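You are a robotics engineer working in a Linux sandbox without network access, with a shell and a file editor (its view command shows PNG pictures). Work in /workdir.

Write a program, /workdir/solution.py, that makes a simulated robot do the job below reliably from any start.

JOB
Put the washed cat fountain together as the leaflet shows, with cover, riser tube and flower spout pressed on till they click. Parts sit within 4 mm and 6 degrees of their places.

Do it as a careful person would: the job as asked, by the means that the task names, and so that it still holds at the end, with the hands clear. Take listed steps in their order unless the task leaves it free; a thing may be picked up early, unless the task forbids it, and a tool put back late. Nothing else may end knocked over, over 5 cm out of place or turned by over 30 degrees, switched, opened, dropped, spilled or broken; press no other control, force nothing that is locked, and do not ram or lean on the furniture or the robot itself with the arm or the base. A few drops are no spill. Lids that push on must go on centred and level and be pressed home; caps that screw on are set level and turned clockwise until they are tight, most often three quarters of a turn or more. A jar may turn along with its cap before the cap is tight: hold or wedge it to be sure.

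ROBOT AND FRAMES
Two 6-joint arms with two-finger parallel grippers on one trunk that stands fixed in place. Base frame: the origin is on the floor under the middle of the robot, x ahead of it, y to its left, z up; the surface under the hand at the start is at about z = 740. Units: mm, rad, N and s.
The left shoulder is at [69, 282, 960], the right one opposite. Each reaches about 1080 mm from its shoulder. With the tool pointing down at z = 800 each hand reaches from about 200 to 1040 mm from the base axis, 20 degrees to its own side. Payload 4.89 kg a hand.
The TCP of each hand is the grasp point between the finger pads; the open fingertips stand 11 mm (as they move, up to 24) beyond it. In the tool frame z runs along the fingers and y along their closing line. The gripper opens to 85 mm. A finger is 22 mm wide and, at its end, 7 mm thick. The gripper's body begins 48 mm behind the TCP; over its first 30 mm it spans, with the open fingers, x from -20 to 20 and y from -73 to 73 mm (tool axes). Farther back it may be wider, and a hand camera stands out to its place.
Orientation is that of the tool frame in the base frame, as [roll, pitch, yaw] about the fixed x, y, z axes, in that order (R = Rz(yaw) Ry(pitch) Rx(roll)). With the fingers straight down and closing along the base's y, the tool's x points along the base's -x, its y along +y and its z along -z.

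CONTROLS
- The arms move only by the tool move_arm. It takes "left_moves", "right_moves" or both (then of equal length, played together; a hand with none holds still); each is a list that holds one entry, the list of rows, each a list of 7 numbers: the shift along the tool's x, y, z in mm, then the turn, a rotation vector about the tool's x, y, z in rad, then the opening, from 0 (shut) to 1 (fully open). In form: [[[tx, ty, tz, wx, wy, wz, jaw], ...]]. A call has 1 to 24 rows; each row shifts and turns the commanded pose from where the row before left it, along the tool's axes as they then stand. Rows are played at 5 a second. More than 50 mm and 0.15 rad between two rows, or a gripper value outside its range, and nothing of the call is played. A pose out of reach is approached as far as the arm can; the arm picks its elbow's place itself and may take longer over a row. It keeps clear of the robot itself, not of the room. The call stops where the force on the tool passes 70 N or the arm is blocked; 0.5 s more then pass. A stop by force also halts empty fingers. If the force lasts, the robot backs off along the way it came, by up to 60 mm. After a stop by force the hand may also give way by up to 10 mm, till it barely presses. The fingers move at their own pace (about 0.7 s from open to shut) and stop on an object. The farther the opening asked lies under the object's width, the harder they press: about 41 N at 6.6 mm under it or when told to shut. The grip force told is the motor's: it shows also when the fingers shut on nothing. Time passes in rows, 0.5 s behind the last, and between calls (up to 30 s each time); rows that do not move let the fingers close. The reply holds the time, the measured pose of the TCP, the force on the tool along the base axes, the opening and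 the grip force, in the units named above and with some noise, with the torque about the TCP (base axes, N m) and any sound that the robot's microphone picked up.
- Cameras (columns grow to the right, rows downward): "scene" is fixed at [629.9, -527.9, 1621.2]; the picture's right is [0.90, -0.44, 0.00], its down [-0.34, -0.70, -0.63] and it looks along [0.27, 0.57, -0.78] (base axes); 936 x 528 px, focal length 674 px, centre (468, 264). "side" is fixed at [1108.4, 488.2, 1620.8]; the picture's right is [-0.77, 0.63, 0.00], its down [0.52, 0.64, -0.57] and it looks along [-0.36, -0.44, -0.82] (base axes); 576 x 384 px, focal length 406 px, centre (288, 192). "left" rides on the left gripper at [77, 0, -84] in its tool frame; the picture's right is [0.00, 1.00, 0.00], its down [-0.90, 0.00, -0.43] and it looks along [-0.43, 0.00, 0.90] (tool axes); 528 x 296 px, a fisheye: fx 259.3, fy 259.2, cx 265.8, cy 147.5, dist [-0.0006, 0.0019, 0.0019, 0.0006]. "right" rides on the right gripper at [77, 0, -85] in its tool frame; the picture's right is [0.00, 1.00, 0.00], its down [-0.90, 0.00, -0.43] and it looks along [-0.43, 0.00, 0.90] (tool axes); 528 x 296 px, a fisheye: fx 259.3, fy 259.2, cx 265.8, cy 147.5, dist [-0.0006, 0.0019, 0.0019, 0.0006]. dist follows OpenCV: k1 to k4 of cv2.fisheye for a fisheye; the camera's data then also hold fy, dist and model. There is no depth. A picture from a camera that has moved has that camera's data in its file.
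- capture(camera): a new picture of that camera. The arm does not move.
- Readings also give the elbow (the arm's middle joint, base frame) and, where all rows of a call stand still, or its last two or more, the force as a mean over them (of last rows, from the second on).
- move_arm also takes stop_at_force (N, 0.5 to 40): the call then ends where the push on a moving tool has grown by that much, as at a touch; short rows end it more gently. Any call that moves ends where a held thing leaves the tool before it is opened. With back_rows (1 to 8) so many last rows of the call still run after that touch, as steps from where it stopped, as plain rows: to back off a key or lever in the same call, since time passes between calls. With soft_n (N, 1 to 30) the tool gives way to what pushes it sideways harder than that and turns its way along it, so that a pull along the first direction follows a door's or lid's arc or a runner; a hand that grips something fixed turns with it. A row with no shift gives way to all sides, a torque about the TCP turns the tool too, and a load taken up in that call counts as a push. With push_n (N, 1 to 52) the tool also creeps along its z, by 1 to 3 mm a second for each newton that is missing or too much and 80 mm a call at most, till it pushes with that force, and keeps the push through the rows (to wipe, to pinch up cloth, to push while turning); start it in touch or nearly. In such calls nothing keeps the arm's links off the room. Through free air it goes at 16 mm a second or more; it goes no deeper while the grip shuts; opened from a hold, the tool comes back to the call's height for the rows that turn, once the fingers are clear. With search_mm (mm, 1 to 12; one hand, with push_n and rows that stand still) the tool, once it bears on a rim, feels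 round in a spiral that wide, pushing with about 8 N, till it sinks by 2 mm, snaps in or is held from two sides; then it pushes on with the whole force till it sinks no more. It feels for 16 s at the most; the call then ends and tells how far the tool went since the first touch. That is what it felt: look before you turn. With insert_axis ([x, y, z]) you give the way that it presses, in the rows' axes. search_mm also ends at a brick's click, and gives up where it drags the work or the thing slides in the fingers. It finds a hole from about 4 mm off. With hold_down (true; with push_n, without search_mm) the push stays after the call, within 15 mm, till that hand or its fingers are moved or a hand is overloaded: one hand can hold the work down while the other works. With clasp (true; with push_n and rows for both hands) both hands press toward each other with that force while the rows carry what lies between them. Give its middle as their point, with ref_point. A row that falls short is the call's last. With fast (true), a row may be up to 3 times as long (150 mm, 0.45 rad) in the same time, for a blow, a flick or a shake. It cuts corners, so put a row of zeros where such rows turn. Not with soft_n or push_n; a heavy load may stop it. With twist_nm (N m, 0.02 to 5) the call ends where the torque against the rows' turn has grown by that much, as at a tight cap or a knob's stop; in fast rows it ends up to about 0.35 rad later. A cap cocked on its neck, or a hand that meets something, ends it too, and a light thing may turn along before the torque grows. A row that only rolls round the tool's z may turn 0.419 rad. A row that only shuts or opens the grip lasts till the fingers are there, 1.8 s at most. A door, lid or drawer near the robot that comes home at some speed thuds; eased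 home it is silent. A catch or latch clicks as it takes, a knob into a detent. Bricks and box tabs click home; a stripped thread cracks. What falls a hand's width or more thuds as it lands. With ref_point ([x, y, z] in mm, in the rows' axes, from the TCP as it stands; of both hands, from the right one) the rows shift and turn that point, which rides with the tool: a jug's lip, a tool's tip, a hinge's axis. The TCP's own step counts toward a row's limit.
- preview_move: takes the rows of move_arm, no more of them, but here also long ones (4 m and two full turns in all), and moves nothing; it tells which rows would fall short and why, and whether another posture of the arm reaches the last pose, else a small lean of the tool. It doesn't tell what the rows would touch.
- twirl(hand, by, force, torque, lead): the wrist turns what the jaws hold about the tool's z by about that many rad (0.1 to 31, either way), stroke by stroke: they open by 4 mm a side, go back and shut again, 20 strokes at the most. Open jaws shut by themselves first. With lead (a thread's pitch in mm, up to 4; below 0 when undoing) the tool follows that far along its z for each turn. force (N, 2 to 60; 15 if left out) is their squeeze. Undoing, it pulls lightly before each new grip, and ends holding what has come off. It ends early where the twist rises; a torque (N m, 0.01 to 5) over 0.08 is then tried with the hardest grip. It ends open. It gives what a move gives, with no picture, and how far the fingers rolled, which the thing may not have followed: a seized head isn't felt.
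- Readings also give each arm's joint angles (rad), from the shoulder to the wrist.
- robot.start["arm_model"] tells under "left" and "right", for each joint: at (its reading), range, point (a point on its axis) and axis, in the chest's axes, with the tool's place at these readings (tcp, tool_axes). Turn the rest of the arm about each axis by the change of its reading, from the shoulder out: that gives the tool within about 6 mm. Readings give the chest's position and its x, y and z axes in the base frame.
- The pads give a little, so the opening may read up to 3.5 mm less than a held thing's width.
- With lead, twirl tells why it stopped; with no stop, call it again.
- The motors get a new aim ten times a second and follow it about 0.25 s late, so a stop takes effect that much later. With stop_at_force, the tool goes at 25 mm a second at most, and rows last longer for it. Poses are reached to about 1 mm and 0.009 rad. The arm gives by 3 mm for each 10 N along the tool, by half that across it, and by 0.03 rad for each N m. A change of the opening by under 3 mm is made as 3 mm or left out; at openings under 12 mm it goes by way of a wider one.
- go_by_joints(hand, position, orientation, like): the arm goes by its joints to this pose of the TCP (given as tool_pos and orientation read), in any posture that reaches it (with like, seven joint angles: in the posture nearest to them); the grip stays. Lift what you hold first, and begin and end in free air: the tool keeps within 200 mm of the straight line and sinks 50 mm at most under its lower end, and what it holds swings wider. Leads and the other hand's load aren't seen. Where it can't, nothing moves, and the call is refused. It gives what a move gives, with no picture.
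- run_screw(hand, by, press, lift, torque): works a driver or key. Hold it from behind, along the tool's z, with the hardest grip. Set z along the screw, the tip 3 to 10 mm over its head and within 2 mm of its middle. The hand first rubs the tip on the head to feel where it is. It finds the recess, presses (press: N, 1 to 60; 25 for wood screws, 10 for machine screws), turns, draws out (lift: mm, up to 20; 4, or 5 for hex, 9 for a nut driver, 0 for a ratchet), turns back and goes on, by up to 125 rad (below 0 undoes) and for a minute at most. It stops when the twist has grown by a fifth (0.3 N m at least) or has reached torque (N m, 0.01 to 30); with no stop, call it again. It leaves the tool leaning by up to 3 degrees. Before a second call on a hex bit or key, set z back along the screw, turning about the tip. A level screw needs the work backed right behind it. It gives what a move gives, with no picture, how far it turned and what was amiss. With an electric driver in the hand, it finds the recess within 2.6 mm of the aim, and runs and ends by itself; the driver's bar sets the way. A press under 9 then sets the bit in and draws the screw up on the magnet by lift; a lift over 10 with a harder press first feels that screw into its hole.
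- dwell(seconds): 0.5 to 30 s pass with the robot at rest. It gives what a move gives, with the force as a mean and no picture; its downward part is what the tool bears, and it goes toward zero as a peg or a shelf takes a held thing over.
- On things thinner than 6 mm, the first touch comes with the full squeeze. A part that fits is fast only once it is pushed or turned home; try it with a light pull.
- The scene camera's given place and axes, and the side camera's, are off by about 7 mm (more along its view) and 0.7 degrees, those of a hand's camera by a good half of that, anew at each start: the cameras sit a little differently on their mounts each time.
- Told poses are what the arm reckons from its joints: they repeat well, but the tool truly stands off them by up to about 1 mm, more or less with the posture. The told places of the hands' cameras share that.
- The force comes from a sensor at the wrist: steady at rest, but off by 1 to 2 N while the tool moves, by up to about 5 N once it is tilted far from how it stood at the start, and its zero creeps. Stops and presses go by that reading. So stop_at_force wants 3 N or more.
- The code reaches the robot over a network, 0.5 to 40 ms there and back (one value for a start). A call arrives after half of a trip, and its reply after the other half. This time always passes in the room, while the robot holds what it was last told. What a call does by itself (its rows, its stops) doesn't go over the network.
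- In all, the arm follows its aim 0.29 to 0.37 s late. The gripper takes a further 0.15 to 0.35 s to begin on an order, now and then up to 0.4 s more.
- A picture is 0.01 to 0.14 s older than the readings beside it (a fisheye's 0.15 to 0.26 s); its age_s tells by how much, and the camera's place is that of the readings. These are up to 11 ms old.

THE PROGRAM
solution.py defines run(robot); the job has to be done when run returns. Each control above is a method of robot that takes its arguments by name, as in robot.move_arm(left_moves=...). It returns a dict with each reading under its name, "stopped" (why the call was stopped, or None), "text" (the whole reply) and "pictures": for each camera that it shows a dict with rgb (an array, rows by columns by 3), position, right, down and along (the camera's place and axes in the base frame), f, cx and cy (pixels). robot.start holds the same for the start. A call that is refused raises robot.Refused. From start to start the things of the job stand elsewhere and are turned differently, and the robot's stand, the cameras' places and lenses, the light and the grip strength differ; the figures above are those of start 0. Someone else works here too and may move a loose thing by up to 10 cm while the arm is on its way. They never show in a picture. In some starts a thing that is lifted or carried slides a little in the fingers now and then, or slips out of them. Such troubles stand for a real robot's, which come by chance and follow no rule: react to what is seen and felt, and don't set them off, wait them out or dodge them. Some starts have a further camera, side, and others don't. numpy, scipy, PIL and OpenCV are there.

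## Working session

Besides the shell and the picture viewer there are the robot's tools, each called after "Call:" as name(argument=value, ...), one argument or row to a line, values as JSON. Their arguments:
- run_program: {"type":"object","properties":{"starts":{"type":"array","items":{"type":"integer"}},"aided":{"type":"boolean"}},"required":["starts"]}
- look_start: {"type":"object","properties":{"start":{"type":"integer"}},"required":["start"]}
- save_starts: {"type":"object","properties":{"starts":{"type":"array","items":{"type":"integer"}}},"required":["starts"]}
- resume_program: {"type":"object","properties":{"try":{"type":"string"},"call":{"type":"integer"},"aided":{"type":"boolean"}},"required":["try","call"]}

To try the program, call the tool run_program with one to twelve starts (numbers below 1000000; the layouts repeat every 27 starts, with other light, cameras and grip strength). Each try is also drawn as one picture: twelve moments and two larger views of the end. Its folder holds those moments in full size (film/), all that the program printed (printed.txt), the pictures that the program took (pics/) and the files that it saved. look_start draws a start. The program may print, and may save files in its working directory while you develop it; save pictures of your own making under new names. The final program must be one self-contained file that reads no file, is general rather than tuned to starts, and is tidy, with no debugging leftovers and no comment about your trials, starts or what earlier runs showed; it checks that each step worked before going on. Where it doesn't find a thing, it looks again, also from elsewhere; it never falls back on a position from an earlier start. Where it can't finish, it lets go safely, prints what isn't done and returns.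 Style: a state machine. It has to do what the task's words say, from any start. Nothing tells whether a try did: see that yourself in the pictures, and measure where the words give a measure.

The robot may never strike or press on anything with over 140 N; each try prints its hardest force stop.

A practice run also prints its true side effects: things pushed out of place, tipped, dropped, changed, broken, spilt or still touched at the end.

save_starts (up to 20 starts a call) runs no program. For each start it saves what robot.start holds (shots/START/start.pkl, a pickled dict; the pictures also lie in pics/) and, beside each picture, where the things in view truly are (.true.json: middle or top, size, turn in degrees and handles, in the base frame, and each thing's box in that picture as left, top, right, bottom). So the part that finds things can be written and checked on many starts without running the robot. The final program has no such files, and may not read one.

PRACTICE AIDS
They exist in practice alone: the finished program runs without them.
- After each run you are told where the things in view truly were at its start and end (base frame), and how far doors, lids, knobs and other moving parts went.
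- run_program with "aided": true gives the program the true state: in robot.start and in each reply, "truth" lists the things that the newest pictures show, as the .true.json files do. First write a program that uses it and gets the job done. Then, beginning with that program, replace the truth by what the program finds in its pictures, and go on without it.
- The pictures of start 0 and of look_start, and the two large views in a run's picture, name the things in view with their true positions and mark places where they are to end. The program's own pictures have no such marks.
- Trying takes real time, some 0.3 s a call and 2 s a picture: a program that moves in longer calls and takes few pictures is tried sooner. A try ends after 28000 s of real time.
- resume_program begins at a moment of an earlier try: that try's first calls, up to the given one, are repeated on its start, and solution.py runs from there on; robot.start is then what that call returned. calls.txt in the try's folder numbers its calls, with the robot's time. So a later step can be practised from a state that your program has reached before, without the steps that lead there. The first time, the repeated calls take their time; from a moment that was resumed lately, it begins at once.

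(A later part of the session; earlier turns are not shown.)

```bash
cd /workdir/dev; cat p7_plan.py
```

```text
# --------------------------------------------------------------------------
# Planning
# --------------------------------------------------------------------------

HOVER = 80.0                            # how far over its goal a hand stops to look
STEEPEST = 76.0                         # the most that a hand pitches
PITCHES = np.arange(-180, 180, 7.5)     # of the hand against a part's axis
DEPTHS = np.arange(7.5, -2, -1.5)       # how far the fingertips may pass the held place


def stance_costs(hand, stances, openings, world, things, hover=HOVER, load=None, least=1.0):
    """How awkward each stance is; infinite where the arm can't take it, with the least gap, or hover over it."""
    slack = np.minimum(hand.slack(stances), hand.slack(raised(stances, hover)))
    costs = (stances[:, 4] / 40) ** 2 + np.clip(1 - slack / 40, 0, None) ** 2
    costs += 0.1 * np.abs(wrap(stances[:, 3] - hand.stance[3])) / 90
    for other in world.trouble:
        costs += 3 * np.exp(-np.linalg.norm(stances[:, :3] - other[:3], axis=1) / 30 - 2 * novelty(stances, [other]))
    good = np.flatnonzero((slack > 0) & (np.abs(stances[:, 4]) <= STEEPEST))
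    room = np.full(len(stances), np.inf)
    for opening in openings:
        spheres = hand.spheres(stances[good], opening, load)
        above = world.headroom(spheres) > least
        good = good[above]
        room[good] = np.minimum(room[good], clearance(spheres[above], things, 8.0))
        good = good[room[good] > least]
    result = np.full(len(stances), np.inf)
    result[good] = costs[good] + 1.5 * (1 - room[good] / 8) ** 2
    return result


def route(hand, goal, world):
    """Waypoints of the lowest clear way to a stance."""
    start, goal = hand.stance, hand.unwound(goal)

    def gaps(stances):
        spheres = hand.spheres(stances, max(hand.opening, hand.width), hand.load)
        return np.minimum(clearance(spheres, world.obstacles()), world.headroom(spheres))

    needed = min(12.0, gaps(np.array([start, goal])).min() - 1)
    for height in (0, *np.arange(max(start[2], goal[2]), 1140, 30)):
        for pull in (0, 0.08, 0.2):
            over = [np.r_[s[:2] + pull * (hand.linkage.shoulder[:2] - s[:2]), max(s[2], height), s[3:]]
                    for s in (start, goal)]
            waypoints = [s for s, end in zip(over, (start, goal)) if np.abs(s - end).max() > 1] + [goal]
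            steps = in_steps([start, *waypoints], 12, 4)
            rolls = hand.linkage.solve(*tool_poses(np.vstack([start, steps])))[1]
            if hand.slack(steps).min() > -6 and np.abs(np.diff(rolls)).max() < 40 and gaps(steps).min() > needed:
                return waypoints
    raise Setback(f"the {hand.side} arm has no clear way")


def viewpoints(hand, target, distance, world, past=()):
    """Stances from which the hand's camera looks at a point, best past some things, with their costs."""
    yaws, pitches = (a.ravel() for a in np.meshgrid(np.arange(-180, 180, 15.0), (-30, -15, 0, 15, 30.0)))
    stances = np.c_[target - attitude(yaws, pitches) @ (CAMERA_AT + distance * CAMERA_AIM), yaws, pitches]
    costs = stance_costs(hand, stances, (FULL_OPENING,), world, world.obstacles(), hover=0)
    spheres = hand.spheres(stances, FULL_OPENING)
    costs[(spheres[..., 2].min(1) < TABLE_Z + 90) | (clearance(spheres, world.obstacles()) < 20)] = np.inf
    sights = np.linspace(target, stances[:, :3] + attitude(yaws, pitches) @ CAMERA_AT, 80, axis=1)
    return stances, costs + 2 * (clearance(np.insert(sights, 3, 0, -1), past) < 1)


def novelty(stances, earlier):
    """How far (rad) each stance is turned from the nearest of some earlier ones, up to 1.5."""
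    result = np.full(len(stances), 1.5)
    for other in earlier:
        result = np.minimum(result, Rotation.from_matrix(attitude(*other[3:]).T @ tool_poses(stances)[1]).magnitude())
    return result


def pressing_stance(hand, part, world):
    """A stance with the shut fingertips on the top of a part."""
    yaws, pitches = (a.ravel() for a in np.meshgrid(np.arange(-180, 180, 15.0), np.arange(-30, 31, 7.5)))
    tips = np.c_[7 * np.sign(pitches), 0 * yaws, np.full(len(yaws), tip_reach(0))]
    top = world.poses[part].p + part.shape.height * Z
    stances = np.c_[top - np.einsum("nij,nj->ni", attitude(yaws, pitches), tips), yaws, pitches]
    costs = stance_costs(hand, stances, (0,), world, world.obstacles(without=part), hover=45) + np.abs(pitches) / 15
    if not np.isfinite(costs.min()):
        raise Setback(f"the {part.name} can't be reached for pressing")
    return hand.unwound(stances[costs.argmin()])


@dataclass
class Plan:
    """How a part is taken, and where to. The grasp is (height, width, yaw, pitch, depth, roll) on the part."""
    hand: Hand
    grasp: np.ndarray
    opening: float
    goal: Pose
    cost: float


def grasp_stances(pose, grasps):
    """The stances that hold a placed part by some grasps, and how far their closing lines are off level."""
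    height, width, yaw, pitch, depth, roll = np.moveaxis(grasps, -1, 0)
    R = pose.R @ attitude(yaw, pitch) @ turn(Z, roll)
    p = pose.p + height[..., None] * pose.axis + (depth - tip_reach(width))[..., None] * R[..., 2]
    return stances_of(p, R), np.abs(R[..., 2, 1])


def squeezed(pose, grasp):
    """A part's pose in the tool's axes once the pads have centred and squared it."""
    height, _, yaw, pitch, _, roll = grasp
    closing, point = pose.R @ attitude(yaw, pitch) @ turn(Z, roll) @ Y, pose.apply(height * Z)
    return Pose(point * (1, 0, 1), Rotation.from_rotvec(np.cross(closing, Y)).as_matrix()) @ Pose(-point) @ pose


def best_yaws(hand, part, pose, grip, play, world, turned_freely=False, wanted=True):
    """For each wanted pitch and depth of a grip on a placed part: the least cost and its grasp."""
    period = 0 if turned_freely else grip.period
    if 10 < pose.tilt < 170 and not (period or grip.roll):
        yaws = bearing(pose.R[2]) + np.array([0, 180])
    else:
        yaws = grip.yaw + np.arange(0, 360, period or 15)
    grid = np.broadcast_arrays(grip.height, grip.width, yaws[:, None, None], PITCHES[:, None], DEPTHS, grip.roll)
    grasps = np.stack(grid, -1).reshape(-1, len(grid))
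    stances, slope = grasp_stances(pose, grasps)
    square = np.abs(grasps[:, 3]) == 90 if grip.roll else True
    good = np.flatnonzero(np.resize(wanted, len(grasps)) & square & (slope < 0.3) & (np.abs(stances[:, 4]) <= STEEPEST))
    costs = np.full(len(grasps), np.inf)
    costs[good] = 30 * slope[good] ** 2 + stance_costs(
        hand, stances[good], (grip.width, grip.width + play), world, world.obstacles(without=part))
    good = np.flatnonzero(np.isfinite(costs))
    own = clearance(hand.spheres(stances[good], grip.width + 13), [(part.shape, pose)], 3.0)
    costs[good[own < 1.5]] = np.inf
    size = len(PITCHES) * len(DEPTHS)
    best = costs.reshape(-1, size).argmin(0) * size + np.arange(size)
    return costs[best], grasps[best]


def plan_moves(part, goals, hands, world):
    """For each of some poses that a part can be taken to from where it is: the best way."""
    start = world.poses[part]

    @cache
    def ways_to_take(hand, grip, play):
        return best_yaws(hand, part, start, grip, play, world)

    for goal in goals:
        for play in (13.0, 7.0):
            plans = []
            for hand, grip in product(hands, part.grips):
                taking, grasps = ways_to_take(hand, grip, play)
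                if np.isfinite(taking).any():
                    leaving, _ = best_yaws(hand, part, goal, grip, 7.0, world, not part.keyed, np.isfinite(taking))
                    costs = taking + leaving + 0.25 * (DEPTHS.max() - grasps[:, 4])
                    if np.isfinite(costs.min()):
                        plans.append(Plan(hand, grasps[costs.argmin()], grip.width + play, goal, costs.min()))
            if plans:
                yield min(plans, key=lambda plan: plan.cost)
                break


def placing_stance(hand, goal, world):
    """The easiest stance that brings the held part, as it sits between the fingers, to a pose; or None."""
    load, part = hand.load, hand.load.part
    as_held = bearing(goal.R.T @ hand.pose.R @ load.pose.R[:, 0])
    spins = np.arange(0, 360, part.period) if part.keyed else as_held + np.arange(0, 360, 3)
    R = goal.R @ turn(Z, spins) @ load.pose.R.T
    stances = stances_of(np.zeros((len(R), 3)), R)
    stances[:, :3] = goal.p - tool_poses(stances)[1] @ load.pose.p
    costs = stance_costs(hand, raised(stances, part.drop), (load.width, load.width + 7), world, world.obstacles(),
                         hover=HOVER - 20, least=-1.0)
    costs += np.minimum(np.abs(wrap(stances[:, 3] - hand.stance[3])), 10) / 25
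    costs[np.abs(R[:, 2, 1]) > 0.1] = np.inf
    return hand.unwound(stances[costs.argmin()]) if np.isfinite(costs.min()) else None


def spare_poses(part, pose, hands, world):
    """Poses on free places of the board, in easy reach, for putting down a part that now has some pose."""
    radius = part.shape.radius
    spots = square_of_shifts(330, 22)
    spots = world.board.apply(spots[np.all(np.abs(spots[:, :2]) < BOARD.hull[:, :2].max(0) - 0.7 * radius - 10, 1)])
    probes = np.c_[spots + (BOARD.height + 10) * Z, np.full(len(spots), radius)]
    room = clearance(probes[:, None], world.obstacles(without=part), 45.0)
    shoulders = np.array([hand.linkage.shoulder for hand in hands])
    ways = np.linalg.norm(spots[:, None, :2] - shoulders[:, :2], axis=2)
    costs = np.maximum(ways.min(1), 740) + 0.2 * np.linalg.norm(spots - pose.p, axis=1) - 4 * room
    costs[room < 15] = np.inf
    for _ in range(3):
        k = costs.argmin()
        if np.isfinite(costs[k]):
            inward = bearing(shoulders[ways[k].argmin()] - spots[k])
            for tilt, spin in sorted((UPRIGHT, *part.rests, *part.tips_from)):
                for yaw in (0, 45, -45, 90, -90) if tilt or part.keyed else [0]:
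                    yield resting(part.shape, lying(inward + yaw, tilt, spin), spots[k], TABLE_Z + BOARD.height)
        costs[np.linalg.norm(spots - spots[k], axis=1) < 80] = np.inf


def plan_fitting(part, hands, world):
    """The move that takes a part to its place, or None."""
    return next(plan_moves(part, [world.seat(part).shifted(part.drop * Z)], hands, world), None)


def plan_regrasp(part, hands, world):
    """A move to a spare pose from which the part can be fitted, or that at least turns it up; or None."""
    now, fallback = world.poses[part], None
    goals = [goal for goal in spare_poses(part, now, hands, world) if goal.tilt < now.tilt + 20]
    for plan in plan_moves(part, goals, hands, world):
        world.poses[part] = plan.goal
        onward = plan_fitting(part, hands, world)
        world.poses[part] = now
        if onward:
            return plan
        if fallback is None and plan.goal.tilt < now.tilt - 20:
            fallback = plan
    return fallback


def plan_pinch(part, hands, world):
    """Any hold, also askew or off centre, that gets a part out of a tight place: hand, stance and opening."""
    pose, options = world.poses[part], []
    yaws, pitches, aside, across, depths = (a.ravel() for a in np.meshgrid(
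        np.arange(-180, 180, 15.0), np.arange(-60, 61, 15.0), (-6, 0, 6), (-4, 0, 4), (6, 3, 0)))
    R = attitude(yaws, pitches)
    along = (R[:, :, 1] @ pose.axis) ** 2
    for grip, play in product(part.grips, (6, 14)):
        held = np.c_[aside, across, tip_reach(grip.width) - depths]
        p = pose.apply(grip.height * Z) - np.einsum("nij,nj->ni", R, held)
        askew = 1 - along if grip.roll else along
        gap = clearance(carried(finger_spheres(grip.width + play), p, R), [(part.shape, pose)], 2.0)
        doubt = 10 * askew + (2 - gap) + (np.abs(aside) + np.abs(across)) / 5 + (6 - depths) / 3
        good = (askew < 0.6) & (gap > -1)
        stances = np.c_[p, yaws, pitches][good]
        for hand in hands if good.any() else ():
            costs = doubt[good] + stance_costs(hand, stances, (grip.width, grip.width + play), world,
                                               world.obstacles(without=part), least=0.3)
            options.append((costs.min(), hand, hand.unwound(stances[costs.argmin()]), grip.width + play))
    cost, *best = min(options, key=lambda option: option[0], default=[np.inf])
    if not np.isfinite(cost):
        raise Setback(f"there is no way to take the {part.name}")
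    return best
```

```bash
cd /workdir/dev; cat p8_job.py; cat hooks.py
```

```text
# --------------------------------------------------------------------------
# The job, as a state machine: each state is a method that returns the next
# --------------------------------------------------------------------------

PARKED = np.array([500, 450, 1070, 0, 0.0])
SURVEY = np.array([(620, 400, 1070, 0, 0), (720, 130, 1070, 0, 0), (860, 290, 1060, 0, 10.0)])
CLOSE_UP = 200.0
SETBACKS_A_PART = 7
LIFTS_A_PART = 12
PRESSES_A_TRY = 3


class GiveUp(Exception):
    """The job can't be finished."""


class Job:
    def __init__(self, robot):
        self.robot = robot
        self.hands = [Hand(robot, side) for side in ("left", "right")]
        self.hand = self.hands[0]
        self.world = World()
        self.views = []             # pictures in which the parts still being looked for may show
        self.to_do = list(LEAFLET_ORDER)
        self.plan = None
        self.calibrated = self.regrasping = self.clicked = False
        self.presses = self.setbacks = self.detours = self.lifts = 0

    @property
    def part(self):
        return self.to_do[0]

    @property
    def holder(self):
        return next((hand for hand in self.hands if hand.load), None)

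    def run(self):
        state = self.survey
        while state:
            try:
                state = state()
            except Exception as setback:
                print(f"{state.__name__}: {setback}")
                self.setbacks += 1
                hopeless = isinstance(setback, GiveUp) or self.setbacks > SETBACKS_A_PART
                state = self.report if state == self.stop else self.stop if hopeless else self.recover

    # ---- moving about ----

    def use(self, hand):
        """Work with one hand, with the other out of the way."""
        if hand is not self.hand:
            self.park(self.hand)
            self.hand = hand
        return hand

    def park(self, hand):
        self.travel(hand, PARKED * (1, hand.outward, 1, 1, 1))

    def travel(self, hand, stance):
        if self.world.leaflet:
            hand.move(*route(hand, stance, self.world))
        else:
            hand.move(np.r_[hand.stance[:2], stance[2], hand.stance[3:]], hand.unwound(stance))

    def look_at(self, target, distance, unlike, past=()):
        """A picture of a place, past some things, from an easy stance that differs from some earlier ones."""
        options = []
        for hand in (hand for hand in self.hands if not hand.load):
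            stances, costs = viewpoints(hand, target, distance, self.world, past)
            costs += 0.5 * (hand is not self.hand) - novelty(stances, unlike)
            options.append((costs.min(), stances[costs.argmin()], hand))
        cost, stance, hand = min(options, key=lambda option: option[0])
        if np.isfinite(cost):
            self.travel(self.use(hand), stance)
            self.views.append(hand.look())
        return stance

    # ---- getting to know the table ----

    def survey(self):
        """Find the board, the leaflet and the basin from high up."""
        world = self.world
        world.poses.clear()
        for hand in self.hands:
            self.travel(hand, PARKED * (1, hand.outward, 1, 1, 1))
        for shift in ((0, 0), (-130, 60), (0, 160)):
            for hand in self.hands:
                for stance in SURVEY:
                    self.travel(self.use(hand), (stance + (*shift, 0, 0, 0)) * (1, hand.outward, 1, 1, 1))
                    self.views.append(hand.look())
            if world.lay_out(self.views):
                return self.calibrate
        raise GiveUp("the drying board, the leaflet or the basin was not found")

    def calibrate(self):
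        """Learn how each hand's camera sits, from pictures of the basin taken all round."""
        world, from_above = self.world, list(self.views)
        for hand in (self.hand, *(hand for hand in self.hands if hand is not self.hand)):
            self.use(hand)
            taken, views = [], []
            for distance in (300, 210, 300, 210):
                stances, costs = viewpoints(hand, world.poses[BASIN].p + 30 * Z, distance, world)
                costs -= 3 * novelty(stances, taken)
                if np.isfinite(costs.min()):
                    taken.append(stances[costs.argmin()])
                    self.travel(hand, taken[-1])
                    views.append(hand.look())
            world.poses[BASIN] = fit_mount(hand.mount, views, world).pose
            if not all(world.refit(BASIN, [view]).proves(BASIN) for view in views):
                raise Setback("the basin's pictures don't agree")
            self.views += views
        world.lay_out(from_above)
        if not world.measure_pump_seat(self.views):
            raise Setback("the pump's seat doesn't show in the basin")
        self.calibrated = True
        return self.find

    def find(self):
        """Find every part whose place isn't known, looking from more places while one is missing."""
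        world = self.world
        held = self.part if self.holder else None
        places = [world.last_seen[part].p for part in world.missing() if part in world.last_seen and part is not held]
        places = places[:1] * 3 + list(world.board.apply([(x, y, 0) for x in (-270, 0, 270) for y in (-110, 110)]))
        taken = []
        if self.views:
            world.take_stock(self.views, held)
        while places and set(world.missing()) - {held}:
            taken.append(self.look_at(np.r_[places.pop(0)[:2], TABLE_Z + 30], 280, taken))
            world.take_stock(self.views, held, 1.0 if places else 0.7)
        self.views = []
        for part in {BASIN, self.part} - {held}:
            if part not in world.poses:
                raise Setback(f"the {part.name} was not found")
        if not held:
            return self.choose
        return self.set_aside if self.regrasping or self.holder.load.misses > 1 else self.carry

    def inspect(self):
        """Look closely, from three sides, at a part that may have moved, fallen or missed its place."""
        part, world = self.part, self.world
        self.detours += 1
        if self.detours > 7:
            raise Setback(f"the {part.name} keeps turning up elsewhere")
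        middle = world.poses[part].apply(part.shape.middle)
        self.views, taken = [], []
        for _ in range(3):
            taken.append(self.look_at(middle, max(CLOSE_UP, 3 * part.shape.radius), taken, world.parts(without=part)))
        if not self.views:
            raise Setback(f"the {part.name} is out of reach")
        if not world.check_loose_parts(self.views[-1], without=part):
            world.lose(part)
            return self.find
        world.track_fountain(self.views)
        if world.settle(part, self.views) and world.seated(part) and self.presses <= PRESSES_A_TRY:
            return self.confirm
        return self.choose

    # ---- taking a part ----

    def choose(self):
        """Plan how to fit the next part, or else how to put it down so that it can be."""
        if self.lifts >= LIFTS_A_PART:
            raise GiveUp(f"the {self.part.name} was lifted too often in vain")
        if self.part not in self.world.poses:
            return self.find
        if self.part in self.world.unsure:
            return self.inspect
        self.plan = plan_fitting(self.part, self.hands, self.world)
        self.regrasping = self.plan is None
        if self.regrasping:
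            self.plan = plan_regrasp(self.part, self.hands, self.world)
        return self.approach if self.plan else self.pinch

    def picking_stance(self):
        return self.hand.unwound(grasp_stances(self.world.poses[self.part], self.plan.grasp)[0])

    def approach(self):
        """Come down over the part, looking twice, since someone may move it."""
        hand, part, world = self.use(self.plan.hand), self.part, self.world
        hand.opening = self.plan.opening
        self.travel(hand, raised(self.picking_stance(), HOVER))
        views = [hand.look()]
        others_there = self.detours > 2 or world.check_loose_parts(views[0], without=part)
        self.detours += not others_there
        if world.still_there(part, views) and others_there:
            stance = self.picking_stance()
            tips = carried(finger_spheres(hand.opening), *tool_poses(stance[None]))[..., 2].min()
            if hand.feel(raised(stance, max(world.top(part) + 8 - tips, 20))):
                raise Setback(f"the hand touched something over the {part.name}")
            hand.wait()
            views.append(hand.look())
            if world.still_there(part, views):
                return self.grasp
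            hand.move(raised(stance, HOVER))
        self.views = views[-1:]
        return self.find

    def grasp(self):
        hand, part, world = self.hand, self.part, self.world
        stance, width = self.picking_stance(), self.plan.grasp[1]
        hand.move(np.r_[stance[:2], hand.stance[2], stance[3:]])
        if hand.feel(stance) and hand.pose.p[2] > stance[2] + 2:
            raise Setback(f"the fingers met something beside the {part.name}")
        hand.set_fingers(0)
        if not width - 4.5 < hand.width < width + 3.5:
            raise Setback(f"the fingers shut to {hand.width:.0f} mm on the {part.name}")
        self.lift(squeezed(hand.pose.inverse() @ world.poses[part], self.plan.grasp))
        return self.set_aside if self.regrasping else self.carry

    def pinch(self):
        """Take a part out of a tight place in any way it comes."""
        hand, stance, opening = plan_pinch(self.part, self.hands, self.world)
        self.use(hand).opening = opening
        self.travel(hand, raised(stance, HOVER))
        hand.feel(stance)
        hand.set_fingers(0)
        if hand.width < 8:
            raise Setback(f"the fingers missed the {self.part.name}")
        self.world.unsure.add(self.part)
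        self.lift(hand.pose.inverse() @ self.world.poses[self.part])
        return self.set_aside

    def lift(self, in_hand):
        hand = self.hand
        hand.load = Load(self.part, in_hand, hand.width)
        del self.world.poses[self.part]
        self.clicked, self.presses, self.detours = False, 0, 0
        self.lifts += 1
        hand.move(raised(hand.stance, HOVER))

    def let_go(self):
        """Open the fingers a little and rise clear of the part."""
        hand = self.hand
        load, hand.load = hand.load, None
        self.world.poses[load.part] = hand.pose @ load.pose
        hand.set_fingers(load.width + 9)
        hand.move(raised(hand.stance, np.clip(self.world.top(load.part) + 60 - hand.pose.p[2], 50, HOVER)))

    def put_down(self, goals):
        """Put the held part down at the first of some poses that the hand can bring it to."""
        hand, world, part = self.hand, self.world, self.hand.load.part
        for goal in goals:
            stance = placing_stance(hand, goal, world)
            if stance is not None:
                self.travel(hand, raised(stance, HOVER - 20))
                hand.move(raised(stance, 25))
                hand.feel(raised(stance, -4), 4.0)
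                self.let_go()
                world.poses[part] = goal
                return
        raise GiveUp(f"there is no place to put the {part.name} down")

    def places_to_put_down(self):
        """Spare poses for the held part: first those in which it rests, then turned as it is held."""
        part, held = self.hand.load.part, self.hand.pose @ self.hand.load.pose
        poses = list(spare_poses(part, held, self.hands, self.world))
        return poses + [resting(part.shape, held.R, pose.p, TABLE_Z + BOARD.height) for pose in poses if pose.tilt < 1]

    def set_aside(self):
        """Put the held part down on a spare place, to take it anew."""
        hand = self.use(self.holder)
        hand.measure_load(hand.look())
        planned = [self.plan.goal] if self.plan and self.regrasping else []
        self.put_down(planned + self.places_to_put_down())
        return self.choose

    # ---- fitting it ----

    def carry(self):
        """Bring the part over its place; measure that place and how the part is held."""
        hand, world, part = self.use(self.holder), self.world, self.part
        stance = placing_stance(hand, world.seat(part), world)
        if stance is None:
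            return self.set_aside
        hover = raised(stance, world.top(*world.mounted) + 16 - world.seat(part).p[2])
        beside = hover + np.outer((1, -1), np.r_[attitude(*hover[3:])[:, 1] * (part.shape.radius + 22), 0, 0])
        costs = stance_costs(hand, beside, (hand.width,), world, world.obstacles(), hover=0, load=hand.load)
        costs += np.linalg.norm(beside[:, :3] - hand.pose.p, axis=1) / 200
        self.views = []
        for stop in [beside[costs.argmin()], hover] if np.isfinite(costs.min()) else [hover]:
            self.travel(hand, stop)
            self.views.append(hand.look())
        if not hand.measure_load(self.views[-1]):
            raise Setback(f"the {part.name} doesn't show between the fingers as it was taken")
        if not world.track_fountain(self.views) and self.detours < 2:
            self.detours += 1
            world.lose(BASIN)
            return self.find
        world.measure_base(part, self.views)
        return self.insert

    def insert(self):
        """Lower the part onto its place, feeling for it if it catches on a rim."""
        hand, part = self.hand, self.part
        seat = self.world.seat(part)
        stance = placing_stance(hand, seat, self.world)
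        if stance is None:
            return self.set_aside
        hand.heard_click = False
        self.travel(hand, np.r_[stance[:2], hand.stance[2], stance[3:]])
        hand.feel(raised(stance, -3), 4.0)
        hand.push_down(9, rows=9)
        highest = stance[2] + (part.drop + part.lead) / 2 + 0.5
        if hand.pose.p[2] > highest and not hand.heard_click and hand.feel_for_hole():
            highest = stance[2] + part.lead - 1.5
        if hand.pose.p[2] > highest and not hand.heard_click:
            raise Setback(f"the {part.name} stays {hand.pose.p[2] - stance[2]:.0f} mm over its place")
        hand.ease_off()
        self.clicked = hand.heard_click
        self.let_go()
        self.world.poses[part] = seat
        return self.verify

    def verify(self):
        """See that the part sits in its place; unless that is plain, inspect it."""
        view = self.hand.look()
        self.world.track_fountain([view])
        return self.confirm if self.world.seen_seated(self.part, view, 1.25) else self.inspect

    def confirm(self):
        """Tick a seated part off, once it has clicked if it has to."""
        if self.part.clicks and not self.clicked:
            return self.press
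        self.world.mount(self.to_do.pop(0))
        self.presses = self.setbacks = self.detours = self.lifts = 0
        self.clicked, self.views = False, []
        return self.choose if self.to_do else self.stop

    def press(self):
        """Press the part home with the shut fingertips, till it clicks."""
        hand, part = self.hand, self.part
        self.presses += 1
        if self.presses > PRESSES_A_TRY:
            raise Setback(f"the {part.name} doesn't click")
        stance = pressing_stance(hand, part, self.world)
        hand.opening = 0.0
        self.travel(hand, raised(stance, 45))
        hand.move(raised(stance, 8))
        hand.heard_click = False
        if hand.feel(raised(stance, -5)):
            for force in (34, 52):
                if not hand.heard_click:
                    hand.push_down(force, rows=8)
            hand.ease_off()
        self.clicked = hand.heard_click
        hand.move(raised(stance, 45))
        hand.set_fingers(60)
        return self.verify

    # ---- when things go wrong, and at the end ----

    def get_clear(self):
        """Let go of what isn't properly held, and rise."""
        hand = self.hand
        if hand.load and hand.width < hand.load.width - 6:
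            self.world.poses[hand.load.part] = hand.pose @ hand.load.pose
            hand.load = None
        elif not hand.load and hand.width > hand.opening + 3:
            hand.set_fingers(hand.width + 9)
        hand.move(raised(hand.stance, np.clip(TABLE_Z + 180 - hand.pose.p[2], 5, HOVER + 30)))

    def recover(self):
        """Get clear, then take stock again."""
        self.world.trouble.append(self.hand.stance)
        self.get_clear()
        self.views, self.detours = [], 0
        self.world.decoys.clear()
        if self.hand.load:
            self.hand.load.misses += 1
        else:
            self.hand.set_fingers(FULL_OPENING)
            self.world.lose(self.part)
        return self.find if self.calibrated else self.survey

    def stop(self):
        """Leave the hands empty and clear."""
        self.get_clear()
        if self.holder:
            self.use(self.holder)
            self.put_down(self.places_to_put_down())
        self.park(self.hand)
        return self.report

    def report(self):
        if self.to_do:
            print("Not fitted: " + ", ".join(part.name for part in self.to_do))
        else:
            print("The fountain is put together.")


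def run(robot):
    Job(robot).run()


# ======== development hooks (not part of the final program) ========
import pickle as _pk, time as _tm
np.set_printoptions(precision=1, suppress=True, linewidth=200)
_TN={BASIN:'fountain basin',PUMP:'fountain pump',IMPELLER:'pump impeller',COVER:'impeller cover',TUBE:'riser tube',DISH:'drinking dish',RING:'carbon filter ring',FLOWER:'flower spout'}
_LOG=open('log.txt','w'); _print=print
def _say(*a,**k): _print(*a,file=_LOG,flush=True)
def print(*a,**k): _print(*a); _say('!!',*a)
class _D: truth={}; t=0; log=[]; npic=0; job=None; t0=_tm.time()
class _Spy:
    def __init__(s,r): s._r=r; s.start=r.start; s.Refused=r.Refused; s._note(r.start)
    def _note(s,o):
        for t in o.get('truth') or []: _D.truth[t['name']]=t
        _D.t=o.get('t',_D.t)
    def move_arm(s,**k):
        side='left' if 'left_moves' in k else 'right'; h=_D.job.hand
        if h.load and _D.drops.get(h.load.part)==_D.state and len(k)==1 and (_D.state=='grasp' or _D.rng.random()<globals().get('_P',.6) or _D.job.views):
            del _D.drops[h.load.part]; rows=k[side+'_moves'][0]; n=len(rows)-1 if _D.state=='grasp' else _D.rng.integers(1,len(rows))
            s._r.move_arm(**{side+'_moves':[rows[:n][:20]+[[0]*6+[min(1,(h.width+12)/85)]]*2]}); k={side+'_moves':[[[0]*7]*2]}
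            print('TEST: opened on the',h.load.part.name,'in',_D.state)
        o=s._r.move_arm(**k); s._note(o)
        extra={a:b for a,b in k.items() if not a.endswith('moves') and a!='insert_axis'}
        other=[l for l in o['text'].split('\n') if l and not l.startswith(('left_','right_','t:','chest','truth','left joints allow','right joints allow'))]
        if True:
            _say('      move t=%.1f'%o['t'],len(k[side+'_moves'][0]),extra,'p',np.array(o[side+'_tool_pos']),'F',np.array(o[side+'_contact_force']),'w',o[side+'_width'],[l[:60] if 'as much as was asked' in l else l[:250] for l in other])
        return o
    def capture(s,**k):
        o=s._r.capture(**k); s._note(o); _D.npic+=1; return o
def _err(part,pose):
    t=_D.truth.get(_TN[part])
    if not t or pose is None: return ''
    h=pose.apply(part.shape.hull); c=(h.min(0)+h.max(0))/2
    return 'ERR %s tilt %s'%(c-t['centre'],t['tilt'])+(' dyaw %.0f'%wrap(pose.yaw-t['yaw'],part.period) if part.period else '')
def _fmt(part,m):
    return '%s none'%part.name if m.pose is None else '%s %.2f seen %.2f at %s tilt %.1f yaw %.0f %s'%(part.name,m.score,m.seen,m.pose.p,m.pose.tilt,m.pose.yaw,_err(part,m.pose))
_examine=examine
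def examine(part,xy,reach,views,world,*a):
    m=_examine(part,xy,reach,views,world,*a); _say('    examine',[v.n for v in views][-3:],_fmt(part,m))
    _D.log.append(('examine',part.name,np.array(xy),reach,[v.n for v in views],a,m.score,m.pose and (m.pose.p,m.pose.R),{p.name:(q.p,q.R) for p,q in world.poses.items()})); return m
_exl=examine_leaning
def examine_leaning(part,xy,views,world):
    m=_exl(part,xy,views,world); _say('    leaning',[v.n for v in views],_fmt(part,m))
    _D.log.append(('leaning',part.name,np.array(xy),0,[v.n for v in views],(),m.score,m.pose and (m.pose.p,m.pose.R),{p.name:(q.p,q.R) for p,q in world.poses.items()})); return m
_look=Hand.look
_views=[]
def _hl(self):
    v=_look(self); v.n=len(_views)
    _views.append(dict(side=self.side,rgb=v.rgb.astype(np.uint8),told=(v.told.p,v.told.R),focal=v.focal,centre=v.centre,fisheye=v.fisheye,blockers=v.blockers,tool=(self.pose.p,self.pose.R),width=self.width,
        load=self.load and (self.load.part.name,v.load[1].p,v.load[1].R),truth=dict(_D.truth),state=_D.state)); return v
Hand.look=_hl
_ml=Hand.measure_load
def _hml(hand,view):
    b=hand.load.pose; r=_ml(hand,view); n=hand.load.pose
    _say('    in hand',r,'shift',n.p-b.p,'turn',np.degrees(Rotation.from_matrix(n.R@b.R.T).as_rotvec()),_err(hand.load.part,hand.pose@n),'NOMINAL',_err(hand.load.part,hand.pose@b)[4:].split('tilt')[0]); return r
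Hand.measure_load=_hml
_cal=fit_mount
def fit_mount(mount,views,world):
    m=_cal(mount,views,world); _say('    mount',mount.error[:3],np.degrees(mount.error[3:])*10,_fmt(BASIN,m)); return m
_settle=World.settle
def _ws(w,part,views):
    r=_settle(w,part,views); _say('    settled',r,r and (w.seated(part),'%.1f'%w.poses[part].tilt,_fmt(part,w.refit(part,views)))); return r
World.settle=_ws
_lose=World.lose
def _wl(w,part): _say('    LOSE',part.name); _lose(w,part)
World.lose=_wl
def _wrap(name):
    f=getattr(Job,name)
    def g(self):
        _D.state=name
        _say('%s [%s] t=%.0f real %.0f %s %s'%(name.upper(),self.to_do[0].name if self.to_do else '',_D.t,_tm.time()-_D.t0,self.hand.side,self.hand.stance),flush=True)
        r=f(self)
        if name=='choose' and r.__name__=='approach': _say('    plan',self.plan.hand.side,'grasp',self.plan.grasp,'pick',self.plan.hand.unwound(grasp_stances(self.world.poses[self.part],self.plan.grasp)[0]),'cost %.1f'%self.plan.cost,'REGRASP'*self.regrasping)
        if name=='calibrate':
            for _ in range(globals().get('_SKIP',0)): self.world.poses[self.part]=self.world.seat(self.part); self.world.mount(self.to_do.pop(0))
        if name in('grasp','pinch') and self.hand.load: _say('    width',self.hand.load.width)
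        return r
    g.__name__=name; setattr(Job,name,g)
for _n in STATES if 'STATES' in globals() else 'survey calibrate find inspect choose approach grasp pinch set_aside carry insert verify confirm press recover stop'.split(): _wrap(_n)
def run(robot):
    job=_D.job=Job(_Spy(robot)); _D.rng=np.random.default_rng(int(abs(np.sum(robot.start['pictures']['left']['rgb'][::7,::7].astype(int)))))
    states=globals().get('_DROPS',()); kinds=globals().get('_KINDS',LEAFLET_ORDER); _D.drops={kinds[i]:st for i,st in zip(_D.rng.permutation(len(kinds)),states)}
    try: job.run()
    finally:
        w=job.world
        _pk.dump(dict(views=_views[:130],log=_D.log,mounts={h.side:h.mount.error for h in job.hands},board=w.board and (w.board.p,w.board.R),leaflet=w.leaflet and (w.leaflet.p,w.leaflet.R),start={k:v for k,v in robot.start.items() if k!='pictures'}),open('dbg.pkl','wb'))
        _say('END t=%.0f real %.0f pics %d'%(_D.t,_tm.time()-_D.t0,_D.npic))
```

```bash
cd /workdir/dev; cat p5_world.py; cat p2_shapes.py
```

```text
# --------------------------------------------------------------------------
# What is where
# --------------------------------------------------------------------------

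class World:
    """The known poses of the board, the leaflet and the parts."""

    def __init__(self):
        self.board = self.leaflet = None
        self.poses = {}
        self.last_seen = {}
        self.mounted = [BASIN]
        self.unsure = set()         # parts that need a close look before they are taken
        self.decoys = []            # (part, point) where a close look showed that it isn't
        self.trouble = []           # stances of a hand in which something went wrong

    def parts(self, without=None):
        return [(part.shape, pose) for part, pose in self.poses.items() if part is not without]

    def obstacles(self, without=None):
        ribs = [(PUMP_SEAT, self.poses[BASIN])] if BASIN in self.poses else []
        fixed = [(LEAFLET_ROOM, self.leaflet), (IRONING_BOARD_ROOM, self.board), (PEG, self.board @ PEG_ON_BOARD)]
        return fixed + ribs + self.parts(without)

    def floor(self, xy, part):
        """The height on which a part would rest at (..., 2) places."""
        on_board = BOARD_RIM.distance(self.board.local(np.insert(xy, 2, TABLE_Z, -1))) < -3
        height = TABLE_Z + BOARD.height * on_board
        for tray, (radius, rise) in TRAYS.items():
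            if tray in self.poses and part not in TRAYS:
                inside = np.linalg.norm(xy - self.poses[tray].p[:2], axis=-1) < radius
                height = np.where(inside, self.poses[tray].p[2] + rise, height)
        return height

    def supports(self, xy, part):
        """The heights of the floors and of the other parts' tops on which a part near xy could lie."""
        around = np.r_[xy, 0] + square_of_shifts(0.5 * part.shape.radius, 3)
        heights = set(self.floor(around[:, :2], part))
        for other, pose in self.poses.items():
            if other is not part and other.shape.distance(pose.local(around + self.top(other) * Z)).min() < 4:
                heights.add(self.top(other))
        return heights

    def headroom(self, spheres):
        """The least gap between each stack of spheres and the table or the board."""
        return np.minimum(np.min(spheres[..., 2] - spheres[..., 3], 1) - TABLE_Z,
                          clearance(spheres, [(BOARD_RIM, self.board)]))

    def top(self, *parts):
        return max(self.poses[part].apply(part.shape.hull)[:, 2].max() for part in parts)

    def seat(self, part):
        """Where a part belongs, given where its base is."""
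        base = self.poses[part.base]
        return Pose(base.p + part.height * Z, turn(Z, base.yaw))

    def seated(self, part):
        """Whether a part is known to sit in its place."""
        pose, seat = self.poses[part], self.seat(part)
        square = not part.keyed or abs(wrap(pose.yaw - seat.yaw, part.period)) < 6
        return square and pose.tilt < 6 and np.linalg.norm(pose.p - seat.p) < 4

    def mount(self, part):
        """Count a seated part as a piece of the fountain."""
        pose = self.poses[part]
        self.poses[part] = Pose((*pose.p[:2], self.seat(part).p[2]), turn(Z, pose.yaw))
        self.mounted.append(part)
        self.trouble.clear()

    def lay_out(self, views):
        """Find the board, the leaflet and the basin."""
        board = find_board(views)
        leaflet = find_leaflet(views, board.pose)
        if min(board.score, leaflet.score) < 0.25:
            return False
        self.leaflet = leaflet.pose
        self.board = board.pose @ Pose(R=turn(Z, 0 if board.pose.local(leaflet.pose.p)[1] > 0 else 180))
        if BASIN not in self.poses:
            match = locate(BASIN, views, self)
            if match.score > 0.6 * BASIN.likely:
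                self.poses[BASIN] = match.pose
        return BASIN in self.poses

    def lose(self, part):
        """Forget where a part is; with the basin, what is mounted in it."""
        for gone in self.mounted if part is BASIN else [part]:
            if gone in self.poses:
                self.last_seen[gone] = self.poses.pop(gone)
        self.unsure.add(part)

    def rule_out(self, part):
        """Forget where a part is, and don't take it to be there again."""
        self.decoys.append((part, self.poses.pop(part).apply(part.shape.middle)))
        self.unsure.add(part)

    def ruled_out(self, part, pose):
        middle = pose.apply(part.shape.middle)
        return any(other is part and np.linalg.norm(middle - point) < 20 for other, point in self.decoys)

    def missing(self):
        return [part for part in PLAINEST_FIRST if part not in self.poses]

    def check_loose_parts(self, view, without=None):
        """Forget the loose parts that a view should show but doesn't; tells whether all were there."""
        before = len(self.poses)
        for part, pose in list(self.poses.items()):
            if part not in (*self.mounted[1:], without) and np.linalg.norm(pose.p - view.pose.p) < 380:
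                match = self.refit(part, [view])
                if match.seen > 0.7 and match.score < 0.55 * part.likely:
                    self.lose(part)
        return len(self.poses) == before

    def take_stock(self, views, held, strictness=1.0):
        """Look in some views for the missing parts, other than the one in the hand."""
        for part in self.missing():
            if part is BASIN or part not in (*self.mounted, held):
                if part.base is self.mounted[-1] and part.base in self.poses and self.seen_seated(part, views[-1]):
                    continue
                match = locate(part, views, self)
                if match.proves(part, strictness):
                    self.poses[part] = match.pose
                    if not match.proves(part):
                        self.unsure.add(part)
                    if part is BASIN:
                        self.restore_fountain(views)

    def restore_fountain(self, views):
        """Carry what is mounted in the basin over to where the basin now stands."""
        for part in self.mounted[1:]:
            self.poses[part] = self.last_seen[part].shifted(self.poses[BASIN].p - self.last_seen[BASIN].p)
        if PUMP not in self.mounted:
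            self.measure_pump_seat(views)

    def measure_pump_seat(self, views):
        """Find how the basin is turned from the ribs on its floor; tells whether they showed."""
        foot = self.poses[BASIN].p
        views = nearest_views(foot, views, 3)
        guesses = [Pose(foot, turn(Z, yaw)) for yaw in range(0, PUMP.period, 4)]
        guess = search(PUMP_SEAT, guesses, views, square_of_shifts(1.5, 0.75), self.parts())[0][1]
        match = fit(PUMP_SEAT, guess, views, AT_REST, things=self.parts(), reaches=(3, 2))
        if match.score > 0.25:
            self.poses[BASIN] = Pose(foot, turn(Z, match.pose.yaw))
        return match.score > 0.25

    def refit(self, part, views):
        return fit(part.shape, self.poses[part], views, AT_REST, things=self.parts(without=part), reaches=(4, 3, 2))

    def still_there(self, part, views):
        """Update a loose part's pose from close views, or forget it; false if the last shows that it has moved."""
        before, as_before = self.poses[part], self.refit(part, views[-1:])
        if as_before.seen < 0.15 or (as_before.seen <= 0.4 and as_before.score > 0.7 * part.likely):
            return True
        match = examine(part, before.apply(part.shape.middle)[:2], 12, views[-1:], self)
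        moved = bool(match.pose) and stray(part.shape, turned_like(part, match.pose, before), before) > 6
        if as_before.evidence + 8 * moved > match.evidence:
            match, moved = as_before, False
        if not match.proves(part, 1.0 if moved else 0.7):
            self.lose(part)
            return False
        self.poses[part] = turned_like(part, match.pose, before)
        if moved:
            self.unsure.add(part)
            return False
        if (match := self.refit(part, views)).proves(part):
            self.poses[part] = match.pose
        return True

    def sideways_shift(self, part, reach, views, least_seen):
        """How far a mounted part stands beside its known place, or None if it doesn't show there."""
        before = self.poses[part].p
        match = examine(part, before[:2], reach, views, self, before[2])
        if match.score < 0.8 * part.likely:
            return None
        from_above = all(view.looks_down_on(before + part.shape.height * Z) for view in views)
        return (match.pose.p - before) * (X + Y) * (from_above and match.seen > least_seen)

    def track_fountain(self, views):
        """Follow a small shift of what is put together so far; tells whether it showed."""
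        shift = self.sideways_shift(DISH if DISH in self.mounted else BASIN, 5, views, 0.25)
        for part in self.mounted if shift is not None else ():
            self.poses[part] = self.poses[part].shifted(shift)
        return shift is not None

    def measure_base(self, part, views):
        """Measure what a part goes on, as far as that shows."""
        if part.base is BASIN:
            self.measure_pump_seat(views)
        elif (shift := self.sideways_shift(part.base, 3, views, 0.1)) is not None:
            self.poses[part.base] = self.poses[part.base].shifted(shift)

    def seen_seated(self, part, view, strictness=1.0):
        """Whether a view shows a part upright in its place."""
        seat = self.seat(part).p
        match = examine(part, seat[:2], 4, [view], self, seat[2])
        if match.proves(part, strictness):
            self.poses[part] = match.pose
        return match.proves(part, strictness) and self.seated(part)

    def settle(self, part, views):
        """Measure from several sides whether a part is seated, rests or leans; tells whether it showed."""
        middle, seat = self.poses[part].apply(part.shape.middle), self.seat(part).p
        match = examine_leaning(part, middle[:2], views, self)
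        if np.linalg.norm((middle - seat)[:2]) < 15 and (guess := examine(part, seat[:2], 4, views, self, seat[2]).pose):
            upright = fit(part.shape, guess, views, AT_REST, things=self.parts(without=part), reaches=(4, 2))
            if upright.score > match.score - 0.08:
                match = upright
        if match.proves(part, 0.85):
            self.poses[part] = match.pose
            self.unsure.discard(part)
        else:
            self.rule_out(part)
        return part in self.poses


def turned_like(part, pose, other):
    """Of the poses in which a part looks the same, the one nearest to another."""
    twist = bearing(pose.R.T @ other.R[:, 0])
    return pose @ Pose(R=turn(Z, twist - wrap(twist, part.period) if part.period else twist))


def stray(shape, a, b):
    """How far any point of a shape lies apart in two poses."""
    return np.linalg.norm(a.apply(shape.hull) - b.apply(shape.hull), axis=1).max()


def clearance(spheres, things, enough=25.0):
    """The least gap between each stack of (x, y, z, radius) spheres and some placed shapes."""
    gaps = np.full(spheres.shape[:2], enough)
    for shape, pose in things:
        hull = pose.apply(shape.hull)
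        margin = spheres[..., 3:] + enough
        near = np.all((spheres[..., :3] > hull.min(0) - margin) & (spheres[..., :3] < hull.max(0) + margin), -1)
        if near.any():
            gaps[near] = np.minimum(gaps[near], shape.distance(pose.local(spheres[near, :3])) - spheres[near, 3])
    return gaps.min(1)


def find_board(views):
    chart = Chart(views, *TABLE_AREA, cell=10.0)
    return fit(BOARD, chart.panel(BOARD, TABLE_Z), views, (15, 15, 0.1, 0.01, 0.01, 3), reaches=(12, 6, 3))


def find_leaflet(views, board):
    """The leaflet faces the board from one of its long sides."""
    behind = resting(LEAFLET, turn(X, LEAFLET_LEAN), (0, 262), 0)
    guesses = [board @ Pose(R=turn(Z, side + skew)) @ behind for side in (0, 180) for skew in (-1.2, 0, 1.2)]
    shifts = square_of_shifts(170, 4)
    shifts = shifts[np.abs(shifts[:, 1]) < 40] @ board.R.T
    guess = search(LEAFLET, guesses, views, shifts)[0][1]
    return fit(LEAFLET, guess, views, (10, 10, 0.1, 0.01, 0.01, 2), reaches=(6, 3))


def nearest_views(point, views, count):
    """The closest views that show a point."""
    good = [v for v in views if v.shows(v.project(point), 12)]
    return sorted(good, key=lambda v: np.linalg.norm(v.pose.p - point) + 300 * v.hidden(point[None])[0])[:count]


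def resting_poses(part, rest, xy, floor):
    """A part lying in one way over xy, turned every way round."""
    yaws = np.arange(0, 360, 15) if rest[0] % 180 else np.arange(0, part.period or 1, 12)
    return [resting(part.shape, lying(yaw, *rest), xy, floor) for yaw in yaws]


def examine(part, xy, reach, views, world, upright_on=None):
    """The best match for a part within reach of xy: resting somehow, or upright at a given height."""
    floor = float(world.floor(xy, part)) if upright_on is None else upright_on
    views = nearest_views(np.r_[xy, floor + part.shape.middle[2]], views, 2)
    if not views:
        return Match()
    shifts = square_of_shifts(reach, 1.3 * np.linalg.norm(views[0].pose.p - np.r_[xy, floor]) / views[0].focal[0])
    others, matches = world.parts(without=part), []
    for rest in (UPRIGHT, *part.rests) if upright_on is None else [UPRIGHT]:
        for _, guess in search(part.shape, resting_poses(part, rest, xy, floor), views, shifts, others)[:3]:
            matches.append(fit(part.shape, guess, views, AT_REST, things=others, reaches=(4, 3, 2)))
    return max(matches, key=lambda match: match.evidence)


def examine_leaning(part, xy, views, world):
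    """The best match for a part near xy that may lean or lie on something; needs views from several sides."""
    shape, others, matches = part.shape, world.parts(without=part), [Match()]
    scale = max(1.0, shape.radius / 30)
    coarse = [view.coarser(scale) for view in views]
    spread = (3 * scale, 3 * scale, 3 * scale, 8, 8, 8)
    for floor in world.supports(xy, part) if views else ():
        for rest in (UPRIGHT, *part.rests):
            guesses = resting_poses(part, rest, xy, floor)
            for _, pose in search(shape, guesses, coarse, scale * square_of_shifts(12, 1.2), others)[:2]:
                for lean in (22, 15, 9):
                    guesses = [resting(shape, turn(axis, lean) @ pose.R, pose.apply(shape.middle), floor)
                               for axis in (0 * Z, X, -X, Y, -Y, Z, -Z)]
                    pose = search(shape, guesses, coarse, scale * square_of_shifts(7, 1), others)[0][1]
                pose = fit(shape, pose, coarse, spread, things=others).pose
                matches.append(fit(shape, pose, views, spread, things=others, reaches=(4, 2)))
    return max(matches, key=lambda match: match.evidence)


def likely_places(part, views, world):
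    """Where to look for a part: where it was, then where its colour stands out on or near the board."""
    if part in world.last_seen:
        yield world.last_seen[part].apply(part.shape.middle)[:2], 12
    corners = world.board.apply(BOARD.hull)[:, :2]
    for colour, size, height in part.patches:
        chart = Chart(views, corners.min(0) - 130, corners.max(0) + 130, cell=max(2.5, size / 20))
        cells = np.insert(chart.xy, 2, TABLE_Z, -1)
        chance = np.interp(BOARD.distance(world.board.local(cells)), (0, 60, 160), (1.0, 0.8, 0.3))
        before = world.leaflet.local(cells)
        chance[(before[..., 2] < 8) & (np.abs(before[..., 0]) < LEAFLET_ROOM.hull[:, 0].max())] = 0
        for other, pose in world.poses.items():
            if other not in TRAYS or other.shape.solids[0].colour == colour:
                chance[chart.footprint(pose.apply(other.shape.hull))] = 0
        for xy in chart.spots(colour, world.floor(chart.xy, part) + height, size, 5, chance):
            yield xy, 9 + size / 12


def locate(part, views, world):
    """The best match for a part whose place isn't known."""
    best = Match()
    for xy, reach in likely_places(part, views, world):
        match = examine(part, xy, reach, [view for view in views if view.looks_down_on(np.r_[xy, TABLE_Z])], world)
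        if match.score > best.score and match.seen > 0.4 and not world.ruled_out(part, match.pose):
            best = match
        if best.score > part.likely + 0.15:
            break
    if best.pose and not best.proves(part) and part in world.unsure:
        middle = best.pose.apply(part.shape.middle)
        if len(near := nearest_views(middle, views, 3)) == 3:
            return examine_leaning(part, middle[:2], near, world)
    return best


def fit_mount(mount, views, world):
    """Find a camera's mount and the basin's place together."""
    xy, spread = world.poses[BASIN].p[:2], (6, 6, 0.05, 0.1, 0.1, 0.1)
    mount.error = np.zeros(6)
    guess = fit(BASIN.shape, Pose((*xy, world.floor(xy, BASIN))), views, spread, mount=mount, reaches=(14, 10, 7)).pose
    rough, results = mount.error, []
    for nearer in (0, 3, 6):        # a rough fit can't tell the rim's outer edge from its inner one
        mount.error = rough + (0, 0, nearer, 0, 0, 0)
        results.append((fit(BASIN.shape, guess, views, spread, mount=mount, reaches=(3, 3, 2, 2)), mount.error))
    match, mount.error = max(results, key=lambda result: result[0].score)
    return match


def petal(centre, radius, spread):
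    a = np.radians(np.linspace(-spread, spread, 14, endpoint=False))
    return np.c_[centre + radius * np.cos(a), radius * np.sin(a)]


# --------------------------------------------------------------------------
# The things of the job
# --------------------------------------------------------------------------

@dataclass(frozen=True)
class Grip:
    """A place to hold a part: on its axis, with the fingers closing across it (roll 0) or along it (90)."""
    height: float
    width: float
    roll: float = 0.0
    yaw: float = 0.0
    period: float = 0.0     # the turn after which it can be held in the same way; 0 if at any yaw


@dataclass(frozen=True, eq=False)
class Part:
    """A part of the fountain: how it looks, how it is held and where it goes."""
    name: str
    shape: Shape
    patches: tuple          # (colour, size, height) of the patches by which it stands out from above
    likely: float           # the share of its outline that has to show to take it as found
    period: float = 0.0     # the turn after which it looks the same; 0 if it is round
    rests: tuple = ()       # (tilt, spin) of the ways it can lie other than upright
    tips_from: tuple = ()   # (tilt, spin) in which it can be let go to fall toward upright
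    grips: tuple = ()
    base: "Part" = None     # the part it goes on
    height: float = 0.0     # of its foot over that part's foot
    keyed: bool = False     # it has to be turned like its base
    lead: float = 0.0       # how far over its place it stops if it lands on a rim
    drop: float = 0.0       # it slides the last so many mm home by its own weight
    clicks: bool = False


BASIN = Part("basin", Shape(
    Lathe("blue", [(0, 0), (79, 0), (85.8, 57.3), (82.4, 58), (74.5, 6), (0, 6)])),
    patches=(("blue", 170, 40),), likely=0.5)
PUMP_SEAT = Shape(Prism("lit", [rectangle(2.8, 20, centre=(x, 0)) for x in (-24.8, 24.8)]
                        + [rectangle(28, 2.8, centre=(0, y)) for y in (-20.8, 20.8)], 6, 12.8))

PUMP = Part("pump", Shape(
    Prism("dark", [rectangle(43.8, 35.8, 4)], 0, 26),
    Lathe("dark", [(7.8, 26), (11, 26), (11, 29), (7.8, 29)]),
    Lathe("black", [(0, 26), (7.8, 26), (7.8, 28.9), (0, 28.9)])),
    patches=(("black", 44, 20),), likely=0.5, period=180, rests=((90, 90), (90, 0), (180, 0)),
    grips=tuple(Grip(height, width, yaw=yaw, period=180) for height in (18, 10) for width, yaw in ((35.8, 0), (43.8, 90))),
    base=BASIN, height=6.0, keyed=True, lead=6.8)

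IMPELLER = Part("impeller", Shape(
    Lathe("dark", [(0, 0), (6.8, 0), (6.8, 21), (0, 21)]),
    Prism("orange", [repeated([(10.4, -1.5), (10.4, 1.5), (4.2, 1.5), (1.5, 4.2)], 4)], 21.5, 28.8)),
    patches=(("orange", 20, 22),), likely=0.4, period=90, rests=((86, 45), (180, 0)),
    grips=(Grip(25, 17, yaw=45, period=90), Grip(14.7, 29.4, roll=90), Grip(9, 13.6)),
    base=PUMP, height=8.0, lead=22.0, drop=9.0)

COVER = Part("cover", Shape(
    Lathe("green", [(11.5, 0.3), (15.8, 0.3), (15.8, 14.2), (14.6, 15.4), (4.7, 15.4), (4.7, 25), (0, 25),
                    (0, 12), (11.5, 12)])),
    patches=(("green", 32, 14),), likely=0.5, rests=((90, 0), (137, 0), (180, 0)),
    grips=(Grip(9, 31.6), Grip(12.5, 25, roll=90)), base=PUMP, height=26.0, lead=10.0, clicks=True)

TUBE = Part("riser tube", Shape(
    Lathe("white", [(5.3, 0), (8.1, 0), (8.1, 50), (5, 50), (5, 58.8), (0, 58.8), (0, 11), (5.3, 11)])),
    patches=(("white", 28, 12), ("white", 16, 52)), likely=0.56, rests=((90, 0),),
    grips=(Grip(28, 16), Grip(39, 16), Grip(29.4, 58.8, roll=90)), base=COVER, height=15.5, lead=10.0, clicks=True)

DISH = Part("dish", Shape(
    Lathe("white", [(8.7, 0), (77, 0), (79, 8), (86, 8), (86, 10.9), (76, 10.9), (74.2, 3.2), (15, 3.2),
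                    (15, 33.4), (13.8, 34.9), (8.7, 34.9)])),
    patches=(("white", 170, 8), ("white", 170, 60)), likely=0.7,
    grips=(Grip(24, 30),), base=TUBE, height=2.5, lead=10.0)

RING = Part("filter ring", Shape(
    Lathe("dark", [(16.2, 0.6), (28.6, 0.9), (28.6, 15.2), (16.3, 16)])),
    patches=(("black", 56, 10),), likely=0.46, rests=((90, 0),),
    grips=(Grip(9.5, 57.6), Grip(8, 16, roll=90)), base=DISH, height=3.0, lead=12.0)

FLOWER = Part("flower spout", Shape(
    Lathe("pink", [(5.3, 0), (12, 0), (12, 11), (0, 11), (0, 10), (5.3, 10)]),
    Prism("pink", [repeated(petal(16.6, 9.9, 85), 6)], 11, 14.5),
    Lathe("yellow", [(0, 14.5), (10, 14.5), (10, 23.5), (7.7, 26), (0, 26)])),
    patches=(("pink", 50, 14),), likely=0.48, period=60, rests=((42, 30), (145, 30), (180, 0)),
    tips_from=((60, 30), (72, 30)), grips=(Grip(13, 52, yaw=30),), base=DISH, height=48.5, lead=8.0, clicks=True)

LEAFLET_ORDER = (PUMP, IMPELLER, COVER, TUBE, DISH, RING, FLOWER)
PLAINEST_FIRST = (BASIN, DISH, FLOWER, COVER, IMPELLER, PUMP, RING, TUBE)

TRAYS = {BASIN: (80.0, 6.0), DISH: (76.0, 3.0)}      # radius and height of the floors that things can fall on

BOARD = Shape(Prism("grey", [rectangle(690, 330)], 0, 9.6, cell=1.0))
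BOARD_RIM = Shape(Prism("grey", [rectangle(706, 346)], -10, 9.6, cell=1.0))
PEG = Shape(Lathe("orange", [(0, 0), (6, 0), (6, 10), (0, 10)]))
PEG_ON_BOARD = Pose((-250, -20, 9.6))
LEAFLET = Shape(Prism("white", [rectangle(420, 306)], 0, 1, cell=1.0))
LEAFLET_ROOM = Shape(Prism("white", [rectangle(490, 326)], -20, 6, cell=1.0))
LEAFLET_LEAN = 60.0
IRONING_BOARD_ROOM = Shape(Prism("grey", [rectangle(460, 1340, centre=(-770, -550))], -100, 150, cell=4.0))
```

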